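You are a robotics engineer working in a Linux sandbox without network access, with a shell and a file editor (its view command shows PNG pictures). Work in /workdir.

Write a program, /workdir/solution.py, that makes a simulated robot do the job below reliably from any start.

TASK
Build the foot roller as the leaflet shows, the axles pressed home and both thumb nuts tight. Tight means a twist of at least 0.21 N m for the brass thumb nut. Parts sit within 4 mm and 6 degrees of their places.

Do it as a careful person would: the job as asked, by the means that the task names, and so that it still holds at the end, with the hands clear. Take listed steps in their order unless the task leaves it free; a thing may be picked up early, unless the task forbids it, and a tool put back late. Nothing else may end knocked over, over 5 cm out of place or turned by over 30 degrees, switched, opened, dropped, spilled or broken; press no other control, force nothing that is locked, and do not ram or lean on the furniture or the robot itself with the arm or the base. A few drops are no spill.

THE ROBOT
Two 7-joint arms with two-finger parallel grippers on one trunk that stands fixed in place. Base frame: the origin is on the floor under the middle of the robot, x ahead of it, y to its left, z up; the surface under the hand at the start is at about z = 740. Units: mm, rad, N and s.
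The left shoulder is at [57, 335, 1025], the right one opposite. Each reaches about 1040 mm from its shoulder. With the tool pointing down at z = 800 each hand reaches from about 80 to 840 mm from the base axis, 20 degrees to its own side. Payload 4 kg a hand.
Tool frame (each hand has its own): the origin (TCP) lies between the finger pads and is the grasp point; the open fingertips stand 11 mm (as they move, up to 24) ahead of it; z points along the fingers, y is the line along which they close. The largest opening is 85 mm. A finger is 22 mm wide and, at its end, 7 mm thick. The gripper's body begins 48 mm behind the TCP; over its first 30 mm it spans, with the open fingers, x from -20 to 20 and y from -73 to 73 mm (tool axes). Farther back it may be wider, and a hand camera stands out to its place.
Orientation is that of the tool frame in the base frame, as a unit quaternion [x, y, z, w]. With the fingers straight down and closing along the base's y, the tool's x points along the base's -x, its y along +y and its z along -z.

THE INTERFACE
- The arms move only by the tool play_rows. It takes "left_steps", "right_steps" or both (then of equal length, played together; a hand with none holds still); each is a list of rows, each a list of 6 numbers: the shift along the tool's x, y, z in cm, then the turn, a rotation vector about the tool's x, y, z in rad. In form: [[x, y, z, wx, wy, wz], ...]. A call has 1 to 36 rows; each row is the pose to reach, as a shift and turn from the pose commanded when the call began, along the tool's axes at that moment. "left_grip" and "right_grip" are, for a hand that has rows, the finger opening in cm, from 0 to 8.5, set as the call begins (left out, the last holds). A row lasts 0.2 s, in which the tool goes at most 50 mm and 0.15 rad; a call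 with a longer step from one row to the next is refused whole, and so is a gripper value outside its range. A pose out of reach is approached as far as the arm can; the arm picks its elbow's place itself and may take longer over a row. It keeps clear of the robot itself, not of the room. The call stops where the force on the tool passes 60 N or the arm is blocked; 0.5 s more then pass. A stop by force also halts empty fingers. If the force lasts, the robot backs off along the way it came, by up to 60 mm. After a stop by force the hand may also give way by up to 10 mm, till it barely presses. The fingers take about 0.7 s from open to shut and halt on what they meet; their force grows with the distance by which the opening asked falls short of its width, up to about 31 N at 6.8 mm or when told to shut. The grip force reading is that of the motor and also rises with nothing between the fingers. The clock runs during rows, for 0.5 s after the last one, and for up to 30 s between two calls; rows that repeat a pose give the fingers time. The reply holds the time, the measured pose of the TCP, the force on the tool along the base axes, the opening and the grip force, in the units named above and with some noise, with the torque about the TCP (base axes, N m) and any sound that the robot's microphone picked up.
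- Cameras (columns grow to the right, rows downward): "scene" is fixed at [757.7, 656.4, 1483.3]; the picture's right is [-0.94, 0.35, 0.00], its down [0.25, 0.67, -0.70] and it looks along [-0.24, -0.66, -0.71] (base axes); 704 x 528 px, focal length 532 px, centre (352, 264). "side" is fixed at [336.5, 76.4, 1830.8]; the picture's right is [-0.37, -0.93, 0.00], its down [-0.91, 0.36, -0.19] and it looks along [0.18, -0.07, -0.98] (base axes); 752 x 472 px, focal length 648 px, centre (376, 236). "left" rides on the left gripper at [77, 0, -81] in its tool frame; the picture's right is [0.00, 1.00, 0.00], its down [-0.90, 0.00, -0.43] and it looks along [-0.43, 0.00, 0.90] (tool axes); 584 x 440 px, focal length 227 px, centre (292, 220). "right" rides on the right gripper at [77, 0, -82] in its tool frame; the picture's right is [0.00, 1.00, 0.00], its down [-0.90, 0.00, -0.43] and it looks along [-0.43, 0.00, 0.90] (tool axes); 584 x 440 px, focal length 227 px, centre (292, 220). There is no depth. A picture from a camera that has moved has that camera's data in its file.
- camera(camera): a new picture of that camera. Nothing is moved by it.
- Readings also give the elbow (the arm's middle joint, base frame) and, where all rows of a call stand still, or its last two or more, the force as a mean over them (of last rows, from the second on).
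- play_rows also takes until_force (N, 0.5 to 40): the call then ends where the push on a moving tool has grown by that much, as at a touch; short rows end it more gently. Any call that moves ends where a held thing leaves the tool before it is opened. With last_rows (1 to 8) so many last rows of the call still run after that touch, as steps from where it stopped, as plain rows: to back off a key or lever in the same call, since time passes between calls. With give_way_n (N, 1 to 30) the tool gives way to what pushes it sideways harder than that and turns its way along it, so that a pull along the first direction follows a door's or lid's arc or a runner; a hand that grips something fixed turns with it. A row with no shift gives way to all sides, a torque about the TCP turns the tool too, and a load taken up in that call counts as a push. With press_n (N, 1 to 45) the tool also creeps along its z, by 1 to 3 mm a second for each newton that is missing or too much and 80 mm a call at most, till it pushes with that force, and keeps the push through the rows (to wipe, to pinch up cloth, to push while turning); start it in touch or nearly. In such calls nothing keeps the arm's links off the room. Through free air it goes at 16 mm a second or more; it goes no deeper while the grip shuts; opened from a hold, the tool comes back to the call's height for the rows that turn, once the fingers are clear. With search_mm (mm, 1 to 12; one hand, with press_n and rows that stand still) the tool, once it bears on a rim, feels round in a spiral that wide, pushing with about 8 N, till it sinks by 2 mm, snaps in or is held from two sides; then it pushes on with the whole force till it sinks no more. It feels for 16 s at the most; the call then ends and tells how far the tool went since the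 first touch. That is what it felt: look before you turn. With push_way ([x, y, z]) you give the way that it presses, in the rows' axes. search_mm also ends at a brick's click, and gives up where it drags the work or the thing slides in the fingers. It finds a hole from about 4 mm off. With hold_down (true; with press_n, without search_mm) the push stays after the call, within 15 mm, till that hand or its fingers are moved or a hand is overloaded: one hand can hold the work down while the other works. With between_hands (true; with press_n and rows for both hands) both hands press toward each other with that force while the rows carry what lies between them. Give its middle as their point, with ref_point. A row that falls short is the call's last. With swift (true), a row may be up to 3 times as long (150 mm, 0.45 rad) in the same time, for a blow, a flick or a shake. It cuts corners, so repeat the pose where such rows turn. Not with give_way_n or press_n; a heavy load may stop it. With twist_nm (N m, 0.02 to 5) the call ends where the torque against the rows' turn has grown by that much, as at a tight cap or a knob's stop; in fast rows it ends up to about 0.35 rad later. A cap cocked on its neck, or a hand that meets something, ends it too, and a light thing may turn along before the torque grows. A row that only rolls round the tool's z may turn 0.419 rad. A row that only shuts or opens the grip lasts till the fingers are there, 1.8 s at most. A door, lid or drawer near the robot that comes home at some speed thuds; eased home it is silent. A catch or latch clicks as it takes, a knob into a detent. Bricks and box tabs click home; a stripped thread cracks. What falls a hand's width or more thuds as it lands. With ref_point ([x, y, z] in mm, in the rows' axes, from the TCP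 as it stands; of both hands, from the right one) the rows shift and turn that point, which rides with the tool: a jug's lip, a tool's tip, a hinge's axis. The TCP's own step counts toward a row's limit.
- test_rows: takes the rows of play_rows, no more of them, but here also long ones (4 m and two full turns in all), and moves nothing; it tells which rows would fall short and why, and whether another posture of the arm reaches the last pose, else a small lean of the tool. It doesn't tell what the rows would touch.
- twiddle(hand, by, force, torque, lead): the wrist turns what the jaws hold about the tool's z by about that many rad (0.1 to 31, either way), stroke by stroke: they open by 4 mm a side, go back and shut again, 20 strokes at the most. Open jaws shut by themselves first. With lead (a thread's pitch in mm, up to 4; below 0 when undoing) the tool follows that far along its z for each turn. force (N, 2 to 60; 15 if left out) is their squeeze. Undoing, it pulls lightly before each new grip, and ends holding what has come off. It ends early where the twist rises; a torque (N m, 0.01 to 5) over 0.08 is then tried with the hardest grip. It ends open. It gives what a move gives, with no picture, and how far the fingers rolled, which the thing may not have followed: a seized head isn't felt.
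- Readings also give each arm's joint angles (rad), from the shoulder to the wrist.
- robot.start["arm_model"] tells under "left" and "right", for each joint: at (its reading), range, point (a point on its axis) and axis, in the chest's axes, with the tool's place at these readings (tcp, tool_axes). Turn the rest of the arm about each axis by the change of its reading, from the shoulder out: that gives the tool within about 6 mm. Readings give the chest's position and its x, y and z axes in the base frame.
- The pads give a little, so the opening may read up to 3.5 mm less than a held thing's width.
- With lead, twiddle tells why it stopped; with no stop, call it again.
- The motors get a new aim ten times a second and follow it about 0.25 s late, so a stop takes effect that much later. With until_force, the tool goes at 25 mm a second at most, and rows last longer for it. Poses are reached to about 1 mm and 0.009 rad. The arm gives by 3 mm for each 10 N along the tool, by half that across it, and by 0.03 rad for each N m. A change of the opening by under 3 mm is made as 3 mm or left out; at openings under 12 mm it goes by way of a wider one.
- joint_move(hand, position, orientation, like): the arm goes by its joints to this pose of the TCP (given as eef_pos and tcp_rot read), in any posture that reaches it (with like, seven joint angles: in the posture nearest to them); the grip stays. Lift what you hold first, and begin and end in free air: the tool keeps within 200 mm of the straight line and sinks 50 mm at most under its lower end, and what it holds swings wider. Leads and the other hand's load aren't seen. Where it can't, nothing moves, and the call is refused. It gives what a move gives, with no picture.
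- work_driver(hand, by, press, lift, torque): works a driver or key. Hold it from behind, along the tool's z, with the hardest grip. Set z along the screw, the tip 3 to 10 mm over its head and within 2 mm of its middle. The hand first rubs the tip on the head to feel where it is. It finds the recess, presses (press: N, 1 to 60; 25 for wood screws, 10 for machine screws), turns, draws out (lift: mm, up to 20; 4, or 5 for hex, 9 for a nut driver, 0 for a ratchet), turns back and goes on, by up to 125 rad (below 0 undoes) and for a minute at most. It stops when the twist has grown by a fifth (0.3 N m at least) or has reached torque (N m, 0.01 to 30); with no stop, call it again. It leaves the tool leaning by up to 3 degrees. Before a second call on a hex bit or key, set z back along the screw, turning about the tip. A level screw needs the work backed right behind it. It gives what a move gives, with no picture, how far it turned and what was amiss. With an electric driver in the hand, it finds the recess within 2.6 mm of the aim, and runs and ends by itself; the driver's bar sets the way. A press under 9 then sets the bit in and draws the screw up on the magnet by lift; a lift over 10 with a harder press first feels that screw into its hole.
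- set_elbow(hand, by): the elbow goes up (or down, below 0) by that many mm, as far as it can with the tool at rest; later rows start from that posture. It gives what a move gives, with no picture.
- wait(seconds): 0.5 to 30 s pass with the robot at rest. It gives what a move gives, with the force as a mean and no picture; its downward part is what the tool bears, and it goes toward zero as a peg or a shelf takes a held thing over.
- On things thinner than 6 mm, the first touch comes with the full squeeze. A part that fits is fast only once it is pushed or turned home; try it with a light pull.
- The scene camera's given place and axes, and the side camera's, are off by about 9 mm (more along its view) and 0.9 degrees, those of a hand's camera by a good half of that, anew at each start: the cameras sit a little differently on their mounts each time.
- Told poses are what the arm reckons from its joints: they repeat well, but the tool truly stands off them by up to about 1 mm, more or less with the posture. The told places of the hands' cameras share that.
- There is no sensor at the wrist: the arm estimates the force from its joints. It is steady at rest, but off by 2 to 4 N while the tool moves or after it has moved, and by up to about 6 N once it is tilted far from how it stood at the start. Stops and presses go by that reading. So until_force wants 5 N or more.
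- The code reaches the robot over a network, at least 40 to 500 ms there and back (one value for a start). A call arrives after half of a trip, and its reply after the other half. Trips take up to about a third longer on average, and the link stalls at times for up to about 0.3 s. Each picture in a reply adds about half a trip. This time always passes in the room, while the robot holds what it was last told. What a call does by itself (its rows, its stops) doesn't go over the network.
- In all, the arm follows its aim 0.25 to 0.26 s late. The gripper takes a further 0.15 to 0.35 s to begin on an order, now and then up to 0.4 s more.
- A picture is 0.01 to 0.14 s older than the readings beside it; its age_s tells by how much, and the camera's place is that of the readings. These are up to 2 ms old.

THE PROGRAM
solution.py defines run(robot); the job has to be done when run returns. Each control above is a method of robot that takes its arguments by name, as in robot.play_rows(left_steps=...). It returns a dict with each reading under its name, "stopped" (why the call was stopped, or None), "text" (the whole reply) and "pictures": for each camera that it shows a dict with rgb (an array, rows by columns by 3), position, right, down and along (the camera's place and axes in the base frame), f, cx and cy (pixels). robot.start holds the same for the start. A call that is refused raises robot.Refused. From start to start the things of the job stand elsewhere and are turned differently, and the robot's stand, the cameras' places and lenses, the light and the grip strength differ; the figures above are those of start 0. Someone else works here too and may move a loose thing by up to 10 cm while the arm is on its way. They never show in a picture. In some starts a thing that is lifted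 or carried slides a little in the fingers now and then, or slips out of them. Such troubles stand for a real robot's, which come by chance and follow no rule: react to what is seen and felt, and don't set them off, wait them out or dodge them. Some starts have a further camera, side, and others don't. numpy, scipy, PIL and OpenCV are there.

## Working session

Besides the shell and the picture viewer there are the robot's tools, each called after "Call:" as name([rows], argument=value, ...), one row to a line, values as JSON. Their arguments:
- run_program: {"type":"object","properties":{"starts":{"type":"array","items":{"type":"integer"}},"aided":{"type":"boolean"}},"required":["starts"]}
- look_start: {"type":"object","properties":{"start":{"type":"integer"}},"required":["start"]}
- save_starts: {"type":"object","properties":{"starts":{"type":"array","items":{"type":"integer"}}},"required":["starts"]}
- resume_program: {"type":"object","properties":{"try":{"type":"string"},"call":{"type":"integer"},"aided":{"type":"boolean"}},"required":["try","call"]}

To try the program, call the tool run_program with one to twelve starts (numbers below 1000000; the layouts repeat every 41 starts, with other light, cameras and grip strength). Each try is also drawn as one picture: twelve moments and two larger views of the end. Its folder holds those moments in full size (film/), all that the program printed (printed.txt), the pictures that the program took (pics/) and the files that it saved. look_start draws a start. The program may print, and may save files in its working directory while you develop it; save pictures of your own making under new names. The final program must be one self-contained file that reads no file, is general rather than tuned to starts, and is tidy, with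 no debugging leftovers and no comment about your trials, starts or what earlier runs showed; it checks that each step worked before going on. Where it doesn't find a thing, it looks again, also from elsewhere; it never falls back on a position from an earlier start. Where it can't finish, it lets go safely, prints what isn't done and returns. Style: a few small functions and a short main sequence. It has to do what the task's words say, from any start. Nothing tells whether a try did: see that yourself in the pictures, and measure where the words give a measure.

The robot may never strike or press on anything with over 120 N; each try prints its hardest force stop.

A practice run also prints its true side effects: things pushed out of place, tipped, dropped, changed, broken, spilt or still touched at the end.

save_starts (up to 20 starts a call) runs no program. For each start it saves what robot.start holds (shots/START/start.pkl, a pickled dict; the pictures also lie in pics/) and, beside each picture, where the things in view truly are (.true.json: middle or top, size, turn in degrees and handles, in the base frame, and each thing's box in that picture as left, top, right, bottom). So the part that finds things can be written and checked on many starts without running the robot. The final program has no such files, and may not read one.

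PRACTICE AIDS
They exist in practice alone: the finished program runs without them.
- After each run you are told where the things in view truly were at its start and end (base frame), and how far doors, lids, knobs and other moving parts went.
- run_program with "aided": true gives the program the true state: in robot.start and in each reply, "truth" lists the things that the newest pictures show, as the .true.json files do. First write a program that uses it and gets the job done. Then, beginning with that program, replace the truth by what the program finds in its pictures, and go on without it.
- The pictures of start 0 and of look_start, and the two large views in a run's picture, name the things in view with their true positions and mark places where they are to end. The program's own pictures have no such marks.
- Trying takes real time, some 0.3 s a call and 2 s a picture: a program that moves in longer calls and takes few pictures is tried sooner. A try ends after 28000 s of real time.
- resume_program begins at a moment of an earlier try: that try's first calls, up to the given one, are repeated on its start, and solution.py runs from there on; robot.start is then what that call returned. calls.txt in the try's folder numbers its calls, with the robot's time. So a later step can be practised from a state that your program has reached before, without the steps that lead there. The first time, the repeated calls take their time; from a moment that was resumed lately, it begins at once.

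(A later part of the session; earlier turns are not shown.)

Call:
run_program(starts=[9,17,22,29,10,24,16,27,30,14,18,19], aided=true)

```text
start 9: the program ran to its end; ended at 1551 s after 723 calls; force stops 0; side effects: none; picture: runs/022_start9/film.png
truly, at the start (base frame, mm): foot roller frame middle [531.0, -311.0, 817.0], turned -100.0 degrees; wooden side bar middle [427.0, -49.0, 748.0], turned -92.0 degrees; pale ribbed roller middle [528.0, 356.0, 767.0], turned 165.0 degrees; pale ribbed roller middle [660.0, 175.0, 767.0], turned 109.0 degrees; pale ribbed roller middle [546.0, 7.0, 767.0], turned -130.0 degrees; pale ribbed roller middle [534.0, 85.0, 767.0], turned 171.0 degrees; dark knobbed roller middle [686.0, 254.0, 767.0], turned -119.0 degrees; dark knobbed roller middle [393.0, 189.0, 767.0], turned 48.0 degrees; dark knobbed roller middle [589.0, 138.0, 767.0], turned 111.0 degrees; dark knobbed roller middle [513.0, 176.0, 767.0], turned -146.0 degrees; red fluted roller middle [647.0, -305.0, 758.0], turned -59.0 degrees; red fluted roller middle [315.0, -475.0, 758.0], turned 119.0 degrees; red fluted roller middle [348.0, -229.0, 758.0], turned -71.0 degrees; steel axle middle [592.0, -363.0, 812.0], turned 175.0 degrees; steel axle middle [587.0, -413.0, 812.0], turned 175.0 degrees; steel axle middle [582.0, -463.0, 812.0], turned 175.0 degrees
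truly, at the end (base frame, mm): foot roller frame middle [551.0, -204.0, 817.0], turned -103.0 degrees; wooden side bar middle [551.0, -205.0, 875.0], turned 77.0 degrees; pale ribbed roller middle [530.0, -295.0, 839.0], turned 142.0 degrees; pale ribbed roller middle [530.0, -296.0, 785.0], turned 111.0 degrees; pale ribbed roller middle [572.0, -113.0, 785.0], turned -126.0 degrees; pale ribbed roller middle [572.0, -111.0, 839.0], turned 170.0 degrees; dark knobbed roller middle [541.0, -250.0, 839.0], turned -117.0 degrees; dark knobbed roller middle [561.0, -158.0, 785.0], turned 61.0 degrees; dark knobbed roller middle [562.0, -158.0, 839.0], turned 138.0 degrees; dark knobbed roller middle [541.0, -250.0, 785.0], turned 73.0 degrees; red fluted roller middle [551.0, -203.0, 776.0], turned 7.0 degrees; red fluted roller middle [552.0, -203.0, 847.0], turned 146.0 degrees; red fluted roller middle [551.0, -204.0, 812.0], turned -16.0 degrees; steel axle middle [541.0, -250.0, 813.0], turned 54.0 degrees; steel axle middle [562.0, -158.0, 813.0], turned -141.0 degrees; steel axle middle [551.0, -204.0, 813.0], turned -169.0 degrees
[92] PRACTICE DROP axle [ 547. -360.  802.]
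[93] Trouble: the axle slipped out of the right hand.
[342] PRACTICE DROP dark [ 553. -244.  913.]
[343] Trouble: the dark slipped out of the right hand.
[526] Trouble: there is no room beside the red.
[590] Trouble: the bar has shifted in the fingers.
[721] The foot roller is built.

start 17: the program ran to its end; ended at 1740 s after 823 calls; force stops 0; side effects: none; picture: runs/022_start17/film.png
truly, at the start (base frame, mm): foot roller frame middle [600.0, -152.0, 817.0], turned 67.0 degrees; wooden side bar middle [500.0, -118.0, 748.0], turned 74.0 degrees; pale ribbed roller middle [697.0, 84.0, 767.0], turned 143.0 degrees; pale ribbed roller middle [389.0, -78.0, 767.0], turned -69.0 degrees; pale ribbed roller middle [514.0, 125.0, 767.0], turned 92.0 degrees; pale ribbed roller middle [429.0, 118.0, 767.0], turned 154.0 degrees; dark knobbed roller middle [745.0, -226.0, 767.0], turned -121.0 degrees; dark knobbed roller middle [435.0, -25.0, 767.0], turned 169.0 degrees; dark knobbed roller middle [750.0, -1.0, 767.0], turned -136.0 degrees; dark knobbed roller middle [563.0, 48.0, 767.0], turned -173.0 degrees; red fluted roller middle [482.0, -411.0, 758.0], turned -122.0 degrees; red fluted roller middle [348.0, -242.0, 758.0], turned -158.0 degrees; red fluted roller middle [703.0, -451.0, 758.0], turned 155.0 degrees; steel axle middle [578.0, -410.0, 812.0], turned 168.0 degrees; steel axle middle [567.0, -459.0, 812.0], turned 168.0 degrees; steel axle middle [556.0, -508.0, 812.0], turned 168.0 degrees
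truly, at the end (base frame, mm): foot roller frame middle [562.0, -178.0, 817.0], turned 74.0 degrees; wooden side bar middle [562.0, -178.0, 875.0], turned 74.0 degrees; pale ribbed roller middle [587.0, -88.0, 839.0], turned 142.0 degrees; pale ribbed roller middle [535.0, -268.0, 785.0], turned -77.0 degrees; pale ribbed roller middle [535.0, -269.0, 839.0], turned 107.0 degrees; pale ribbed roller middle [587.0, -87.0, 785.0], turned 79.0 degrees; dark knobbed roller middle [549.0, -223.0, 785.0], turned 131.0 degrees; dark knobbed roller middle [575.0, -133.0, 839.0], turned -168.0 degrees; dark knobbed roller middle [549.0, -223.0, 839.0], turned -40.0 degrees; dark knobbed roller middle [575.0, -133.0, 785.0], turned -159.0 degrees; red fluted roller middle [563.0, -178.0, 776.0], turned -32.0 degrees; red fluted roller middle [562.0, -178.0, 812.0], turned -113.0 degrees; red fluted roller middle [562.0, -177.0, 847.0], turned -76.0 degrees; steel axle middle [575.0, -133.0, 813.0], turned -141.0 degrees; steel axle middle [549.0, -223.0, 813.0], turned 36.0 degrees; steel axle middle [562.0, -178.0, 813.0], turned -145.0 degrees
[81] PRACTICE DROP axle [ 578. -283.  914.]
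[82] Trouble: the axle slipped out of the right hand.
[164] Trouble: the fingers did not shut on the axle.
[255] Trouble: the pale is not where it was.
[296] PRACTICE DROP pale [436.  12. 815.]
[297] Trouble: the pale slipped out of the right hand.
[445] PRACTICE DROP dark [712. -44. 842.]
[446] Trouble: the dark slipped out of the right hand.
[618] PRACTICE DROP red [ 652. -335.  802.]
[619] Trouble: the red slipped out of the right hand.
[821] The foot roller is built.

start 22: the program ran to its end; ended at 1375 s after 851 calls; force stops 0; side effects: none; picture: runs/022_start22/film.png
truly, at the start (base frame, mm): foot roller frame middle [527.0, -196.0, 817.0], turned 168.0 degrees; wooden side bar middle [518.0, 23.0, 748.0], turned -82.0 degrees; pale ribbed roller middle [501.0, 419.0, 767.0], turned -176.0 degrees; pale ribbed roller middle [653.0, 104.0, 767.0], turned -66.0 degrees; pale ribbed roller middle [524.0, 325.0, 767.0], turned 131.0 degrees; pale ribbed roller middle [669.0, 464.0, 767.0], turned 177.0 degrees; dark knobbed roller middle [621.0, 207.0, 767.0], turned -53.0 degrees; dark knobbed roller middle [453.0, 253.0, 767.0], turned -22.0 degrees; dark knobbed roller middle [518.0, 507.0, 767.0], turned -62.0 degrees; dark knobbed roller middle [743.0, 127.0, 767.0], turned 77.0 degrees; red fluted roller middle [540.0, -328.0, 758.0], turned -177.0 degrees; red fluted roller middle [812.0, -36.0, 758.0], turned -174.0 degrees; red fluted roller middle [757.0, -349.0, 758.0], turned -109.0 degrees; steel axle middle [680.0, -214.0, 812.0], turned 178.0 degrees; steel axle middle [679.0, -264.0, 812.0], turned 178.0 degrees; steel axle middle [677.0, -314.0, 812.0], turned 178.0 degrees
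truly, at the end (base frame, mm): foot roller frame middle [510.0, -220.0, 817.0], turned 176.0 degrees; wooden side bar middle [510.0, -221.0, 875.0], turned 176.0 degrees; pale ribbed roller middle [416.0, -214.0, 839.0], turned 133.0 degrees; pale ribbed roller middle [416.0, -213.0, 785.0], turned -68.0 degrees; pale ribbed roller middle [604.0, -226.0, 839.0], turned 131.0 degrees; pale ribbed roller middle [604.0, -227.0, 785.0], turned 136.0 degrees; dark knobbed roller middle [463.0, -217.0, 785.0], turned -33.0 degrees; dark knobbed roller middle [557.0, -224.0, 839.0], turned 180.0 degrees; dark knobbed roller middle [558.0, -223.0, 785.0], turned -150.0 degrees; dark knobbed roller middle [464.0, -217.0, 839.0], turned 100.0 degrees; red fluted roller middle [511.0, -221.0, 847.0], turned -59.0 degrees; red fluted roller middle [511.0, -221.0, 812.0], turned 135.0 degrees; red fluted roller middle [510.0, -221.0, 776.0], turned -110.0 degrees; steel axle middle [463.0, -217.0, 813.0], turned -68.0 degrees; steel axle middle [510.0, -220.0, 813.0], turned -168.0 degrees; steel axle middle [557.0, -223.0, 813.0], turned 100.0 degrees
[57] Trouble: the axle slipped out of the right hand.
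[126] PRACTICE DROP axle [ 668. -212.  888.]
[127] Trouble: the axle slipped out of the right hand.
[228] Trouble: the red slipped out of the right hand.
[354] Trouble: the axle is not where it was.
[533] PRACTICE DROP dark [ 462. -153.  849.]
[534] Trouble: the dark slipped out of the left hand.
[649] Trouble: the red is not where it was.
[851] CUT OFF

start 29: the program ran to its end; ended at 1491 s after 639 calls; force stops 0; side effects: none; picture: runs/022_start29/film.png
truly, at the start (base frame, mm): foot roller frame middle [712.0, 89.0, 817.0], turned 179.0 degrees; wooden side bar middle [399.0, 45.0, 748.0], turned 100.0 degrees; pale ribbed roller middle [526.0, 505.0, 767.0], turned -60.0 degrees; pale ribbed roller middle [679.0, 353.0, 767.0], turned -97.0 degrees; pale ribbed roller middle [555.0, 300.0, 767.0], turned 88.0 degrees; pale ribbed roller middle [480.0, 214.0, 767.0], turned -150.0 degrees; dark knobbed roller middle [485.0, 413.0, 767.0], turned -5.0 degrees; dark knobbed roller middle [388.0, 246.0, 767.0], turned -43.0 degrees; dark knobbed roller middle [390.0, 433.0, 767.0], turned 102.0 degrees; dark knobbed roller middle [630.0, 512.0, 767.0], turned -64.0 degrees; red fluted roller middle [509.0, -100.0, 758.0], turned 134.0 degrees; red fluted roller middle [567.0, 208.0, 758.0], turned 48.0 degrees; red fluted roller middle [669.0, -23.0, 758.0], turned -36.0 degrees; steel axle middle [681.0, -95.0, 812.0], turned -175.0 degrees; steel axle middle [685.0, -145.0, 812.0], turned -175.0 degrees; steel axle middle [690.0, -195.0, 812.0], turned -175.0 degrees
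truly, at the end (base frame, mm): foot roller frame middle [543.0, 95.0, 817.0], turned 177.0 degrees; wooden side bar middle [543.0, 95.0, 875.0], turned 177.0 degrees; pale ribbed roller middle [637.0, 91.0, 785.0], turned -44.0 degrees; pale ribbed roller middle [448.0, 100.0, 839.0], turned -128.0 degrees; pale ribbed roller middle [637.0, 91.0, 839.0], turned 119.0 degrees; pale ribbed roller middle [449.0, 100.0, 785.0], turned -178.0 degrees; dark knobbed roller middle [590.0, 93.0, 839.0], turned -110.0 degrees; dark knobbed roller middle [496.0, 97.0, 785.0], turned -43.0 degrees; dark knobbed roller middle [590.0, 93.0, 785.0], turned -92.0 degrees; dark knobbed roller middle [496.0, 96.0, 839.0], turned -102.0 degrees; red fluted roller middle [543.0, 95.0, 847.0], turned 79.0 degrees; red fluted roller middle [544.0, 95.0, 812.0], turned 60.0 degrees; red fluted roller middle [543.0, 94.0, 776.0], turned -5.0 degrees; steel axle middle [590.0, 93.0, 813.0], turned -161.0 degrees; brass thumb nut middle [637.0, 90.0, 889.0], turned -178.0 degrees; brass thumb nut middle [449.0, 99.0, 889.0], turned 24.0 degrees
[227] PRACTICE DROP dark [713. 147. 885.]
[228] Trouble: the dark slipped out of the left hand.
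[278] Trouble: the dark slipped out of the left hand.
[384] Trouble: the red slipped out of the left hand.
[518] PRACTICE DROP nut [ 577. -287.  802.]
[519] Trouble: the nut slipped out of the right hand.
[637] The foot roller is built.

start 10: the program ran to its end; ended at 2315 s after 744 calls; force stops 0; side effects: none; picture: runs/022_start10/film.png
truly, at the start (base frame, mm): foot roller frame middle [603.0, -171.0, 817.0], turned 165.0 degrees; wooden side bar middle [393.0, 58.0, 748.0], turned -85.0 degrees; pale ribbed roller middle [601.0, 19.0, 767.0], turned -153.0 degrees; pale ribbed roller middle [549.0, 288.0, 767.0], turned -139.0 degrees; pale ribbed roller middle [461.0, 294.0, 767.0], turned 17.0 degrees; pale ribbed roller middle [514.0, 182.0, 767.0], turned 5.0 degrees; dark knobbed roller middle [648.0, 101.0, 767.0], turned -120.0 degrees; dark knobbed roller middle [394.0, 239.0, 767.0], turned 131.0 degrees; dark knobbed roller middle [498.0, -55.0, 767.0], turned 12.0 degrees; dark knobbed roller middle [701.0, -97.0, 767.0], turned -36.0 degrees; red fluted roller middle [380.0, -401.0, 758.0], turned 153.0 degrees; red fluted roller middle [535.0, -485.0, 758.0], turned 137.0 degrees; red fluted roller middle [394.0, -246.0, 758.0], turned -173.0 degrees; steel axle middle [551.0, -315.0, 812.0], turned 169.0 degrees; steel axle middle [542.0, -364.0, 812.0], turned 169.0 degrees; steel axle middle [533.0, -413.0, 812.0], turned 169.0 degrees
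truly, at the end (base frame, mm): foot roller frame middle [748.0, -82.0, 817.0], turned -166.0 degrees; wooden side bar middle [747.0, -82.0, 875.0], turned -167.0 degrees; pale ribbed roller middle [839.0, -60.0, 785.0], turned -136.0 degrees; pale ribbed roller middle [655.0, -105.0, 785.0], turned -157.0 degrees; pale ribbed roller middle [656.0, -105.0, 839.0], turned 16.0 degrees; pale ribbed roller middle [839.0, -60.0, 839.0], turned 0.0 degrees; dark knobbed roller middle [701.0, -94.0, 839.0], turned -104.0 degrees; dark knobbed roller middle [794.0, -71.0, 839.0], turned 94.0 degrees; dark knobbed roller middle [702.0, -94.0, 785.0], turned 52.0 degrees; dark knobbed roller middle [794.0, -70.0, 785.0], turned -45.0 degrees; red fluted roller middle [747.0, -82.0, 812.0], turned -180.0 degrees; red fluted roller middle [748.0, -82.0, 776.0], turned 165.0 degrees; red fluted roller middle [748.0, -81.0, 847.0], turned -36.0 degrees; steel axle middle [702.0, -93.0, 813.0], turned -145.0 degrees; steel axle middle [748.0, -82.0, 813.0], turned -145.0 degrees; steel axle middle [793.0, -71.0, 813.0], turned -137.0 degrees
[247] PRACTICE DROP dark [438. 169. 802.]
[248] Trouble: the dark slipped out of the left hand.
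[314] PRACTICE DROP red [ 499. -208.  884.]
[315] Trouble: the red slipped out of the right hand.
[465] Trouble: a nut is off its stud.
[466] Trouble: the nut slipped out of the right hand.
[542] Trouble: the fingers did not get hold of the frame.
[580] Trouble: the fingers did not get hold of the frame.
[630] Trouble: the nut slipped out of the left hand.
[692] Trouble: a nut is off its stud.
[693] Trouble: the nut slipped out of the left hand.
[736] Trouble: the right hand was stopped in row 1 (right hand): the arm was blocked (hand on something outside); the commanded pose is now the measured one.
[738] Trouble: the right hand was stopped in row 1 (right hand): the arm was blocked (hand on something outside); the commanded pose is now the measured one.
[740] Trouble: the right hand was stopped in row 1 (right hand): the arm was blocked (hand on something outside); the commanded pose is now the measured one.
[740] Stopped after too many attempts. Not done: nut on seat 2 is missing.

start 24: the program ran to its end; ended at 1574 s after 852 calls; force stops 0; side effects: rol nut1 on the floor; picture: runs/022_start24/film.png
truly, at the start (base frame, mm): foot roller frame middle [625.0, -101.0, 817.0], turned -173.0 degrees; wooden side bar middle [377.0, 32.0, 748.0], turned -90.0 degrees; pale ribbed roller middle [566.0, 198.0, 767.0], turned -47.0 degrees; pale ribbed roller middle [671.0, 155.0, 767.0], turned 10.0 degrees; pale ribbed roller middle [513.0, 56.0, 767.0], turned -130.0 degrees; pale ribbed roller middle [603.0, 115.0, 767.0], turned 152.0 degrees; dark knobbed roller middle [661.0, 45.0, 767.0], turned -160.0 degrees; dark knobbed roller middle [494.0, 233.0, 767.0], turned -178.0 degrees; dark knobbed roller middle [524.0, 464.0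, 767.0], turned -93.0 degrees; dark knobbed roller middle [537.0, 360.0, 767.0], turned -118.0 degrees; red fluted roller middle [552.0, -291.0, 758.0], turned -110.0 degrees; red fluted roller middle [596.0, 33.0, 758.0], turned 167.0 degrees; red fluted roller middle [429.0, -322.0, 758.0], turned 83.0 degrees; steel axle middle [644.0, -194.0, 812.0], turned -174.0 degrees; steel axle middle [649.0, -244.0, 812.0], turned -174.0 degrees; steel axle middle [654.0, -293.0, 812.0], turned -174.0 degrees
truly, at the end (base frame, mm): foot roller frame middle [581.0, -97.0, 817.0], turned -173.0 degrees; wooden side bar middle [580.0, -97.0, 875.0], turned -173.0 degrees; pale ribbed roller middle [674.0, -86.0, 839.0], turned -71.0 degrees; pale ribbed roller middle [674.0, -85.0, 785.0], turned -38.0 degrees; pale ribbed roller middle [488.0, -108.0, 785.0], turned -156.0 degrees; pale ribbed roller middle [487.0, -108.0, 839.0], turned 134.0 degrees; dark knobbed roller middle [628.0, -92.0, 785.0], turned -165.0 degrees; dark knobbed roller middle [628.0, -92.0, 839.0], turned 151.0 degrees; dark knobbed roller middle [534.0, -102.0, 839.0], turned -118.0 degrees; dark knobbed roller middle [534.0, -103.0, 785.0], turned -125.0 degrees; red fluted roller middle [580.0, -97.0, 812.0], turned -119.0 degrees; red fluted roller middle [580.0, -97.0, 776.0], turned -167.0 degrees; red fluted roller middle [581.0, -97.0, 847.0], turned -35.0 degrees; steel axle middle [534.0, -103.0, 813.0], turned 163.0 degrees; steel axle middle [581.0, -97.0, 813.0], turned -161.0 degrees; steel axle middle [627.0, -91.0, 813.0], turned 98.0 degrees
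[61] PRACTICE DROP axle [ 621. -274.  802.]
[62] Trouble: the axle slipped out of the right hand.
[140] Trouble: there is no room beside the axle.
[218] Trouble: the pale is not where it was.
[365] PRACTICE DROP red [ 562. -173.  877.]
[366] Trouble: the red slipped out of the right hand.
[543] Trouble: the bar has shifted in the fingers.
[645] Trouble: the nut slipped out of the right hand.
[646] Trouble: the right hand was stopped in row 1 (right hand): the held thing left the tool; the commanded pose is now the measured one.
[674] Trouble: no such part is in sight.
[702] Trouble: no such part is in sight.
[732] Trouble: no such part is in sight.
[759] Trouble: no such part is in sight.
[787] Trouble: no such part is in sight.
[816] Trouble: no such part is in sight.
[843] Trouble: no such part is in sight.
[852] CUT OFF

start 16: the program ran to its end; ended at 1469 s after 646 calls; force stops 0; side effects: none; picture: runs/022_start16/film.png
truly, at the start (base frame, mm): foot roller frame middle [514.0, 283.0, 817.0], turned -100.0 degrees; wooden side bar middle [483.0, -42.0, 748.0], turned -88.0 degrees; pale ribbed roller middle [751.0, 190.0, 767.0], turned 23.0 degrees; pale ribbed roller middle [409.0, 291.0, 767.0], turned 177.0 degrees; pale ribbed roller middle [454.0, 453.0, 767.0], turned 34.0 degrees; pale ribbed roller middle [659.0, 519.0, 767.0], turned -24.0 degrees; dark knobbed roller middle [692.0, 443.0, 767.0], turned -116.0 degrees; dark knobbed roller middle [465.0, 563.0, 767.0], turned 55.0 degrees; dark knobbed roller middle [677.0, 293.0, 767.0], turned -115.0 degrees; dark knobbed roller middle [635.0, 169.0, 767.0], turned -19.0 degrees; red fluted roller middle [640.0, 101.0, 758.0], turned -58.0 degrees; red fluted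 roller middle [598.0, -17.0, 758.0], turned -103.0 degrees; red fluted roller middle [532.0, -258.0, 758.0], turned -78.0 degrees; steel axle middle [711.0, -97.0, 812.0], turned -174.0 degrees; steel axle middle [716.0, -146.0, 812.0], turned -174.0 degrees; steel axle middle [721.0, -196.0, 812.0], turned -174.0 degrees
truly, at the end (base frame, mm): foot roller frame middle [510.0, 249.0, 817.0], turned -100.0 degrees; wooden side bar middle [510.0, 248.0, 875.0], turned -100.0 degrees; pale ribbed roller middle [526.0, 342.0, 839.0], turned 35.0 degrees; pale ribbed roller middle [494.0, 155.0, 839.0], turned 90.0 degrees; pale ribbed roller middle [494.0, 156.0, 785.0], turned -46.0 degrees; pale ribbed roller middle [527.0, 342.0, 785.0], turned 7.0 degrees; dark knobbed roller middle [501.0, 203.0, 785.0], turned -49.0 degrees; dark knobbed roller middle [501.0, 202.0, 839.0], turned 122.0 degrees; dark knobbed roller middle [518.0, 295.0, 839.0], turned -49.0 degrees; dark knobbed roller middle [518.0, 296.0, 785.0], turned 70.0 degrees; red fluted roller middle [509.0, 248.0, 776.0], turned -129.0 degrees; red fluted roller middle [511.0, 248.0, 847.0], turned 5.0 degrees; red fluted roller middle [510.0, 249.0, 812.0], turned -125.0 degrees; steel axle middle [518.0, 295.0, 813.0], turned -66.0 degrees; steel axle middle [510.0, 249.0, 813.0], turned -7.0 degrees; steel axle middle [502.0, 202.0, 813.0], turned -105.0 degrees
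[75] PRACTICE DROP axle [605.  90. 898.]
[76] Trouble: the axle slipped out of the right hand.
[175] Trouble: the pale is not where it was.
[203] Trouble: the pale slipped out of the left hand.
[291] Trouble: the dark slipped out of the left hand.
[394] Trouble: the red slipped out of the left hand.
[644] The foot roller is built.

start 27: the program ran to its end; ended at 1545 s after 660 calls; force stops 0; side effects: none; picture: runs/022_start27/film.png
truly, at the start (base frame, mm): foot roller frame middle [614.0, -236.0, 817.0], turned -46.0 degrees; wooden side bar middle [423.0, -76.0, 748.0], turned -106.0 degrees; pale ribbed roller middle [726.0, -26.0, 767.0], turned 150.0 degrees; pale ribbed roller middle [514.0, 300.0, 767.0], turned -97.0 degrees; pale ribbed roller middle [533.0, 30.0, 767.0], turned 94.0 degrees; pale ribbed roller middle [461.0, 256.0, 767.0], turned 83.0 degrees; dark knobbed roller middle [682.0, 227.0, 767.0], turned -24.0 degrees; dark knobbed roller middle [484.0, 102.0, 767.0], turned -105.0 degrees; dark knobbed roller middle [741.0, 83.0, 767.0], turned -154.0 degrees; dark knobbed roller middle [598.0, 143.0, 767.0], turned 20.0 degrees; red fluted roller middle [366.0, -244.0, 758.0], turned 21.0 degrees; red fluted roller middle [339.0, -405.0, 758.0], turned -109.0 degrees; red fluted roller middle [377.0, -557.0, 758.0], turned -78.0 degrees; steel axle middle [583.0, -408.0, 812.0], turned 166.0 degrees; steel axle middle [571.0, -456.0, 812.0], turned 166.0 degrees; steel axle middle [559.0, -505.0, 812.0], turned 166.0 degrees
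truly, at the end (base frame, mm): foot roller frame middle [582.0, -221.0, 817.0], turned -52.0 degrees; wooden side bar middle [582.0, -220.0, 875.0], turned 128.0 degrees; pale ribbed roller middle [640.0, -295.0, 839.0], turned 126.0 degrees; pale ribbed roller middle [523.0, -147.0, 785.0], turned -141.0 degrees; pale ribbed roller middle [640.0, -295.0, 785.0], turned 39.0 degrees; pale ribbed roller middle [524.0, -146.0, 839.0], turned -97.0 degrees; dark knobbed roller middle [554.0, -184.0, 839.0], turned 44.0 degrees; dark knobbed roller middle [611.0, -258.0, 785.0], turned 176.0 degrees; dark knobbed roller middle [554.0, -184.0, 785.0], turned 166.0 degrees; dark knobbed roller middle [610.0, -258.0, 839.0], turned -52.0 degrees; red fluted roller middle [582.0, -221.0, 812.0], turned -41.0 degrees; red fluted roller middle [582.0, -221.0, 847.0], turned -139.0 degrees; red fluted roller middle [582.0, -221.0, 776.0], turned -73.0 degrees; steel axle middle [553.0, -184.0, 813.0], turned 147.0 degrees; steel axle middle [611.0, -258.0, 813.0], turned -108.0 degrees; steel axle middle [582.0, -221.0, 813.0], turned -170.0 degrees
[75] PRACTICE DROP axle [ 603. -382.  899.]
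[76] Trouble: the axle slipped out of the right hand.
[182] PRACTICE DROP pale [508. 138. 815.]
[183] Trouble: the pale slipped out of the right hand.
[420] PRACTICE DROP dark [654. 104. 801.]
[421] Trouble: the dark slipped out of the left hand.
[658] The foot roller is built.

start 30: the program ran to its end; ended at 1779 s after 821 calls; force stops 0; side effects: none; picture: runs/022_start30/film.png
truly, at the start (base frame, mm): foot roller frame middle [709.0, -232.0, 817.0], turned 172.0 degrees; wooden side bar middle [567.0, -87.0, 748.0], turned 177.0 degrees; pale ribbed roller middle [476.0, 17.0, 767.0], turned -89.0 degrees; pale ribbed roller middle [573.0, 45.0, 767.0], turned 130.0 degrees; pale ribbed roller middle [719.0, 80.0, 767.0], turned 79.0 degrees; pale ribbed roller middle [596.0, 142.0, 767.0], turned 136.0 degrees; dark knobbed roller middle [642.0, 266.0, 767.0], turned -39.0 degrees; dark knobbed roller middle [534.0, 336.0, 767.0], turned 116.0 degrees; dark knobbed roller middle [660.0, 92.0, 767.0], turned 59.0 degrees; dark knobbed roller middle [602.0, -313.0, 767.0], turned -115.0 degrees; red fluted roller middle [610.0, -392.0, 758.0], turned 18.0 degrees; red fluted roller middle [407.0, -358.0, 758.0], turned 117.0 degrees; red fluted roller middle [543.0, -398.0, 758.0], turned 14.0 degrees; steel axle middle [687.0, -370.0, 812.0], turned 176.0 degrees; steel axle middle [684.0, -420.0, 812.0], turned 176.0 degrees; steel axle middle [680.0, -470.0, 812.0], turned 176.0 degrees
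truly, at the end (base frame, mm): foot roller frame middle [638.0, -167.0, 817.0], turned 146.0 degrees; wooden side bar middle [638.0, -166.0, 875.0], turned -34.0 degrees; pale ribbed roller middle [561.0, -113.0, 839.0], turned -120.0 degrees; pale ribbed roller middle [560.0, -114.0, 785.0], turned 83.0 degrees; pale ribbed roller middle [717.0, -220.0, 785.0], turned 33.0 degrees; pale ribbed roller middle [717.0, -220.0, 839.0], turned 89.0 degrees; dark knobbed roller middle [677.0, -193.0, 785.0], turned -107.0 degrees; dark knobbed roller middle [677.0, -193.0, 839.0], turned 68.0 degrees; dark knobbed roller middle [600.0, -140.0, 839.0], turned 16.0 degrees; dark knobbed roller middle [599.0, -140.0, 785.0], turned -170.0 degrees; red fluted roller middle [639.0, -167.0, 776.0], turned -4.0 degrees; red fluted roller middle [639.0, -167.0, 847.0], turned -53.0 degrees; red fluted roller middle [639.0, -167.0, 812.0], turned -9.0 degrees; steel axle middle [638.0, -167.0, 813.0], turned 87.0 degrees; steel axle middle [677.0, -193.0, 813.0], turned 179.0 degrees; steel axle middle [600.0, -140.0, 813.0], turned 173.0 degrees
[75] PRACTICE DROP axle [ 697. -330.  872.]
[76] Trouble: the axle slipped out of the right hand.
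[193] Trouble: the pale slipped out of the right hand.
[327] PRACTICE DROP dark [563. 259. 803.]
[328] Trouble: the dark slipped out of the right hand.
[499] Trouble: the red slipped out of the right hand.
[647] PRACTICE DROP bar [632. -68. 899.]
[648] Trouble: the bar slipped out of the right hand.
[757] PRACTICE DROP nut [ 540. -218.  874.]
[758] Trouble: the nut slipped out of the right hand.
[819] The foot roller is built.

start 14: the program ran to its end; ended at 654 s after 392 calls; force stops 0; side effects: none; picture: runs/022_start14/film.png
truly, at the start (base frame, mm): foot roller frame middle [493.0, -98.0, 817.0], turned -109.0 degrees; wooden side bar middle [417.0, 17.0, 748.0], turned -101.0 degrees; pale ribbed roller middle [540.0, 265.0, 767.0], turned -170.0 degrees; pale ribbed roller middle [595.0, 362.0, 767.0], turned 68.0 degrees; pale ribbed roller middle [600.0, 273.0, 767.0], turned 166.0 degrees; pale ribbed roller middle [705.0, 108.0, 767.0], turned 21.0 degrees; dark knobbed roller middle [657.0, -36.0, 767.0], turned -24.0 degrees; dark knobbed roller middle [541.0, 458.0, 767.0], turned 159.0 degrees; dark knobbed roller middle [722.0, 231.0, 767.0], turned 122.0 degrees; dark knobbed roller middle [557.0, 81.0, 767.0], turned 88.0 degrees; red fluted roller middle [648.0, -182.0, 758.0], turned -97.0 degrees; red fluted roller middle [300.0, -199.0, 758.0], turned 108.0 degrees; red fluted roller middle [366.0, -223.0, 758.0], turned -163.0 degrees; steel axle middle [564.0, -292.0, 812.0], turned 165.0 degrees; steel axle middle [551.0, -341.0, 812.0], turned 165.0 degrees; steel axle middle [539.0, -389.0, 812.0], turned 165.0 degrees
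truly, at the end (base frame, mm): foot roller frame middle [492.0, -96.0, 817.0], turned -109.0 degrees; wooden side bar middle [417.0, 17.0, 748.0], turned -101.0 degrees; pale ribbed roller middle [462.0, -185.0, 839.0], turned 131.0 degrees; pale ribbed roller middle [523.0, -8.0, 785.0], turned -45.0 degrees; pale ribbed roller middle [460.0, -185.0, 785.0], turned 118.0 degrees; pale ribbed roller middle [524.0, -7.0, 839.0], turned -30.0 degrees; dark knobbed roller middle [661.0, -50.0, 757.0], turned 69.0 degrees; dark knobbed roller middle [477.0, -140.0, 839.0], turned 50.0 degrees; dark knobbed roller middle [477.0, -141.0, 785.0], turned 41.0 degrees; dark knobbed roller middle [578.0, 81.0, 757.0], turned 160.0 degrees; red fluted roller middle [648.0, -182.0, 758.0], turned -97.0 degrees; red fluted roller middle [300.0, -199.0, 758.0], turned 108.0 degrees; red fluted roller middle [366.0, -223.0, 758.0], turned -163.0 degrees; steel axle middle [477.0, -140.0, 813.0], turned -156.0 degrees; steel axle middle [508.0, -52.0, 813.0], turned -163.0 degrees; steel axle middle [492.0, -96.0, 813.0], turned -166.0 degrees
[129] Trouble: the pale is not where it was.
[231] Trouble: the dark slipped out of the left hand.
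[262] Trouble: there is no room beside the dark.
[264] Trouble: there is no room beside the dark.
[266] Trouble: there is no room beside the dark.
[268] Trouble: there is no room beside the dark.
[270] Trouble: there is no room beside the dark.
[272] Trouble: there is no room beside the dark.
[274] Trouble: there is no room beside the dark.
[324] Trouble: the dark slipped out of the left hand.
[390] Trouble: the dark slipped out of the right hand.
[390] Stopped after too many attempts. Not done: dark on seat 1 is missing; red on seat 0 is missing; bar on seat 0 is missing; nut on seat -2 is missing; nut on seat 2 is missing.

start 18: the program ran to its end; ended at 1649 s after 707 calls; force stops 7, the hardest at 84 N; side effects: none; picture: runs/022_start18/film.png
truly, at the start (base frame, mm): foot roller frame middle [604.0, 39.0, 817.0], turned -69.0 degrees; wooden side bar middle [421.0, 22.0, 748.0], turned 100.0 degrees; pale ribbed roller middle [487.0, 229.0, 767.0], turned 168.0 degrees; pale ribbed roller middle [385.0, 261.0, 767.0], turned -27.0 degrees; pale ribbed roller middle [411.0, 331.0, 767.0], turned 73.0 degrees; pale ribbed roller middle [503.0, 364.0, 767.0], turned -106.0 degrees; dark knobbed roller middle [430.0, 459.0, 767.0], turned 59.0 degrees; dark knobbed roller middle [544.0, 294.0, 767.0], turned -89.0 degrees; dark knobbed roller middle [626.0, 257.0, 767.0], turned -13.0 degrees; dark knobbed roller middle [567.0, 393.0, 767.0], turned 56.0 degrees; red fluted roller middle [481.0, -191.0, 758.0], turned 42.0 degrees; red fluted roller middle [574.0, -224.0, 758.0], turned -44.0 degrees; red fluted roller middle [587.0, -151.0, 758.0], turned 167.0 degrees; steel axle middle [622.0, -222.0, 812.0], turned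 -178.0 degrees; steel axle middle [624.0, -272.0, 812.0], turned -178.0 degrees; steel axle middle [625.0, -322.0, 812.0], turned -178.0 degrees
truly, at the end (base frame, mm): foot roller frame middle [487.0, -197.0, 817.0], turned 70.0 degrees; wooden side bar middle [487.0, -197.0, 875.0], turned 69.0 degrees; pale ribbed roller middle [521.0, -109.0, 839.0], turned 117.0 degrees; pale ribbed roller middle [455.0, -286.0, 839.0], turned 104.0 degrees; pale ribbed roller middle [455.0, -285.0, 785.0], turned 167.0 degrees; pale ribbed roller middle [521.0, -108.0, 785.0], turned -8.0 degrees; dark knobbed roller middle [472.0, -241.0, 839.0], turned 118.0 degrees; dark knobbed roller middle [471.0, -242.0, 785.0], turned 2.0 degrees; dark knobbed roller middle [505.0, -153.0, 785.0], turned 81.0 degrees; dark knobbed roller middle [505.0, -153.0, 839.0], turned 140.0 degrees; red fluted roller middle [488.0, -197.0, 776.0], turned 177.0 degrees; red fluted roller middle [487.0, -196.0, 847.0], turned -138.0 degrees; red fluted roller middle [488.0, -197.0, 812.0], turned -82.0 degrees; steel axle middle [504.0, -153.0, 813.0], turned 36.0 degrees; steel axle middle [471.0, -241.0, 813.0], turned 36.0 degrees; brass thumb nut middle [520.0, -109.0, 891.0], turned -64.0 degrees
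[116] PRACTICE DROP pale [534. 141. 916.]
[117] Trouble: the pale slipped out of the right hand.
[360] PRACTICE DROP red [594. -56. 916.]
[361] Trouble: the red slipped out of the right hand.
[446] PRACTICE DROP bar [530.  32. 901.]
[447] Trouble: the bar slipped out of the right hand.
[605] Trouble: a nut does not run down its thread.
[645] Trouble: a nut is off its stud.
[688] Trouble: the frame is not where it was.
[691] Trouble: the right hand was stopped in row 1 (right hand): the force on the tool passed its limit at 84 N (the readings are from after the stop); the commanded pose is now the measured one.
[692] Trouble: the right hand was stopped in row 4 (right hand): the force on the tool passed its limit at 84 N (the readings are from after the stop); the commanded pose is now the measured one.
[695] Trouble: the right hand was stopped in row 1 (right hand): the force on the tool passed its limit at 84 N (the readings are from after the stop); the commanded pose is now the measured one.
[696] Trouble: the right hand was stopped in row 4 (right hand): the force on the tool passed its limit at 73 N (the readings are from after the stop); the commanded pose is now the measured one.
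[699] Trouble: the right hand was stopped in row 1 (right hand): the force on the tool passed its limit at 82 N (the readings are from after the stop); the commanded pose is now the measured one.
[700] Trouble: the right hand was stopped in row 3 (right hand): the force on the tool passed its limit at 77 N (the readings are from after the stop); the commanded pose is now the measured one.
[703] Trouble: the right hand was stopped in row 1 (right hand): the force on the tool passed its limit at 74 N (the readings are from after the stop); the commanded pose is now the measured one.
[703] Stopped after too many attempts. Not done: nut on seat -2 is missing; nut on seat 2 is missing.

start 19: the program ran to its end; ended at 1483 s after 714 calls; force stops 0; side effects: none; picture: runs/022_start19/film.png
truly, at the start (base frame, mm): foot roller frame middle [505.0, 34.0, 817.0], turned -81.0 degrees; wooden side bar middle [393.0, -63.0, 748.0], turned -92.0 degrees; pale ribbed roller middle [724.0, 187.0, 767.0], turned 175.0 degrees; pale ribbed roller middle [647.0, 336.0, 767.0], turned -148.0 degrees; pale ribbed roller middle [477.0, 254.0, 767.0], turned 3.0 degrees; pale ribbed roller middle [649.0, 265.0, 767.0], turned 12.0 degrees; dark knobbed roller middle [665.0, 124.0, 767.0], turned 13.0 degrees; dark knobbed roller middle [518.0, 321.0, 767.0], turned -145.0 degrees; dark knobbed roller middle [439.0, 476.0, 767.0], turned -51.0 degrees; dark knobbed roller middle [399.0, 190.0, 767.0], turned -14.0 degrees; red fluted roller middle [797.0, -268.0, 758.0], turned 84.0 degrees; red fluted roller middle [627.0, -9.0, 758.0], turned 172.0 degrees; red fluted roller middle [526.0, -357.0, 758.0], turned -147.0 degrees; steel axle middle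 [618.0, -223.0, 812.0], turned 177.0 degrees; steel axle middle [616.0, -273.0, 812.0], turned 177.0 degrees; steel axle middle [614.0, -323.0, 812.0], turned 177.0 degrees
truly, at the end (base frame, mm): foot roller frame middle [504.0, 35.0, 817.0], turned -84.0 degrees; wooden side bar middle [504.0, 34.0, 875.0], turned -84.0 degrees; pale ribbed roller middle [494.0, 129.0, 785.0], turned 135.0 degrees; pale ribbed roller middle [513.0, -59.0, 785.0], turned -180.0 degrees; pale ribbed roller middle [494.0, 128.0, 839.0], turned 158.0 degrees; pale ribbed roller middle [512.0, -59.0, 839.0], turned -25.0 degrees; dark knobbed roller middle [509.0, -12.0, 785.0], turned -29.0 degrees; dark knobbed roller middle [499.0, 81.0, 839.0], turned -5.0 degrees; dark knobbed roller middle [509.0, -12.0, 839.0], turned -171.0 degrees; dark knobbed roller middle [499.0, 81.0, 785.0], turned -77.0 degrees; red fluted roller middle [504.0, 34.0, 812.0], turned 180.0 degrees; red fluted roller middle [504.0, 35.0, 847.0], turned 20.0 degrees; red fluted roller middle [504.0, 35.0, 776.0], turned -66.0 degrees; steel axle middle [508.0, -12.0, 813.0], turned -132.0 degrees; steel axle middle [499.0, 82.0, 813.0], turned -135.0 degrees; steel axle middle [504.0, 35.0, 813.0], turned -148.0 degrees
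[115] Trouble: the pale slipped out of the right hand.
[257] PRACTICE DROP dark [516. 180. 911.]
[258] Trouble: the dark slipped out of the left hand.
[365] PRACTICE DROP red [542.  21. 899.]
[366] Trouble: the red slipped out of the left hand.
[430] Trouble: the red slipped out of the right hand.
[547] Trouble: the bar has shifted in the fingers.
[605] PRACTICE DROP nut [ 575. -108.  905.]
[606] Trouble: the nut slipped out of the right hand.
[712] The foot roller is built.
```

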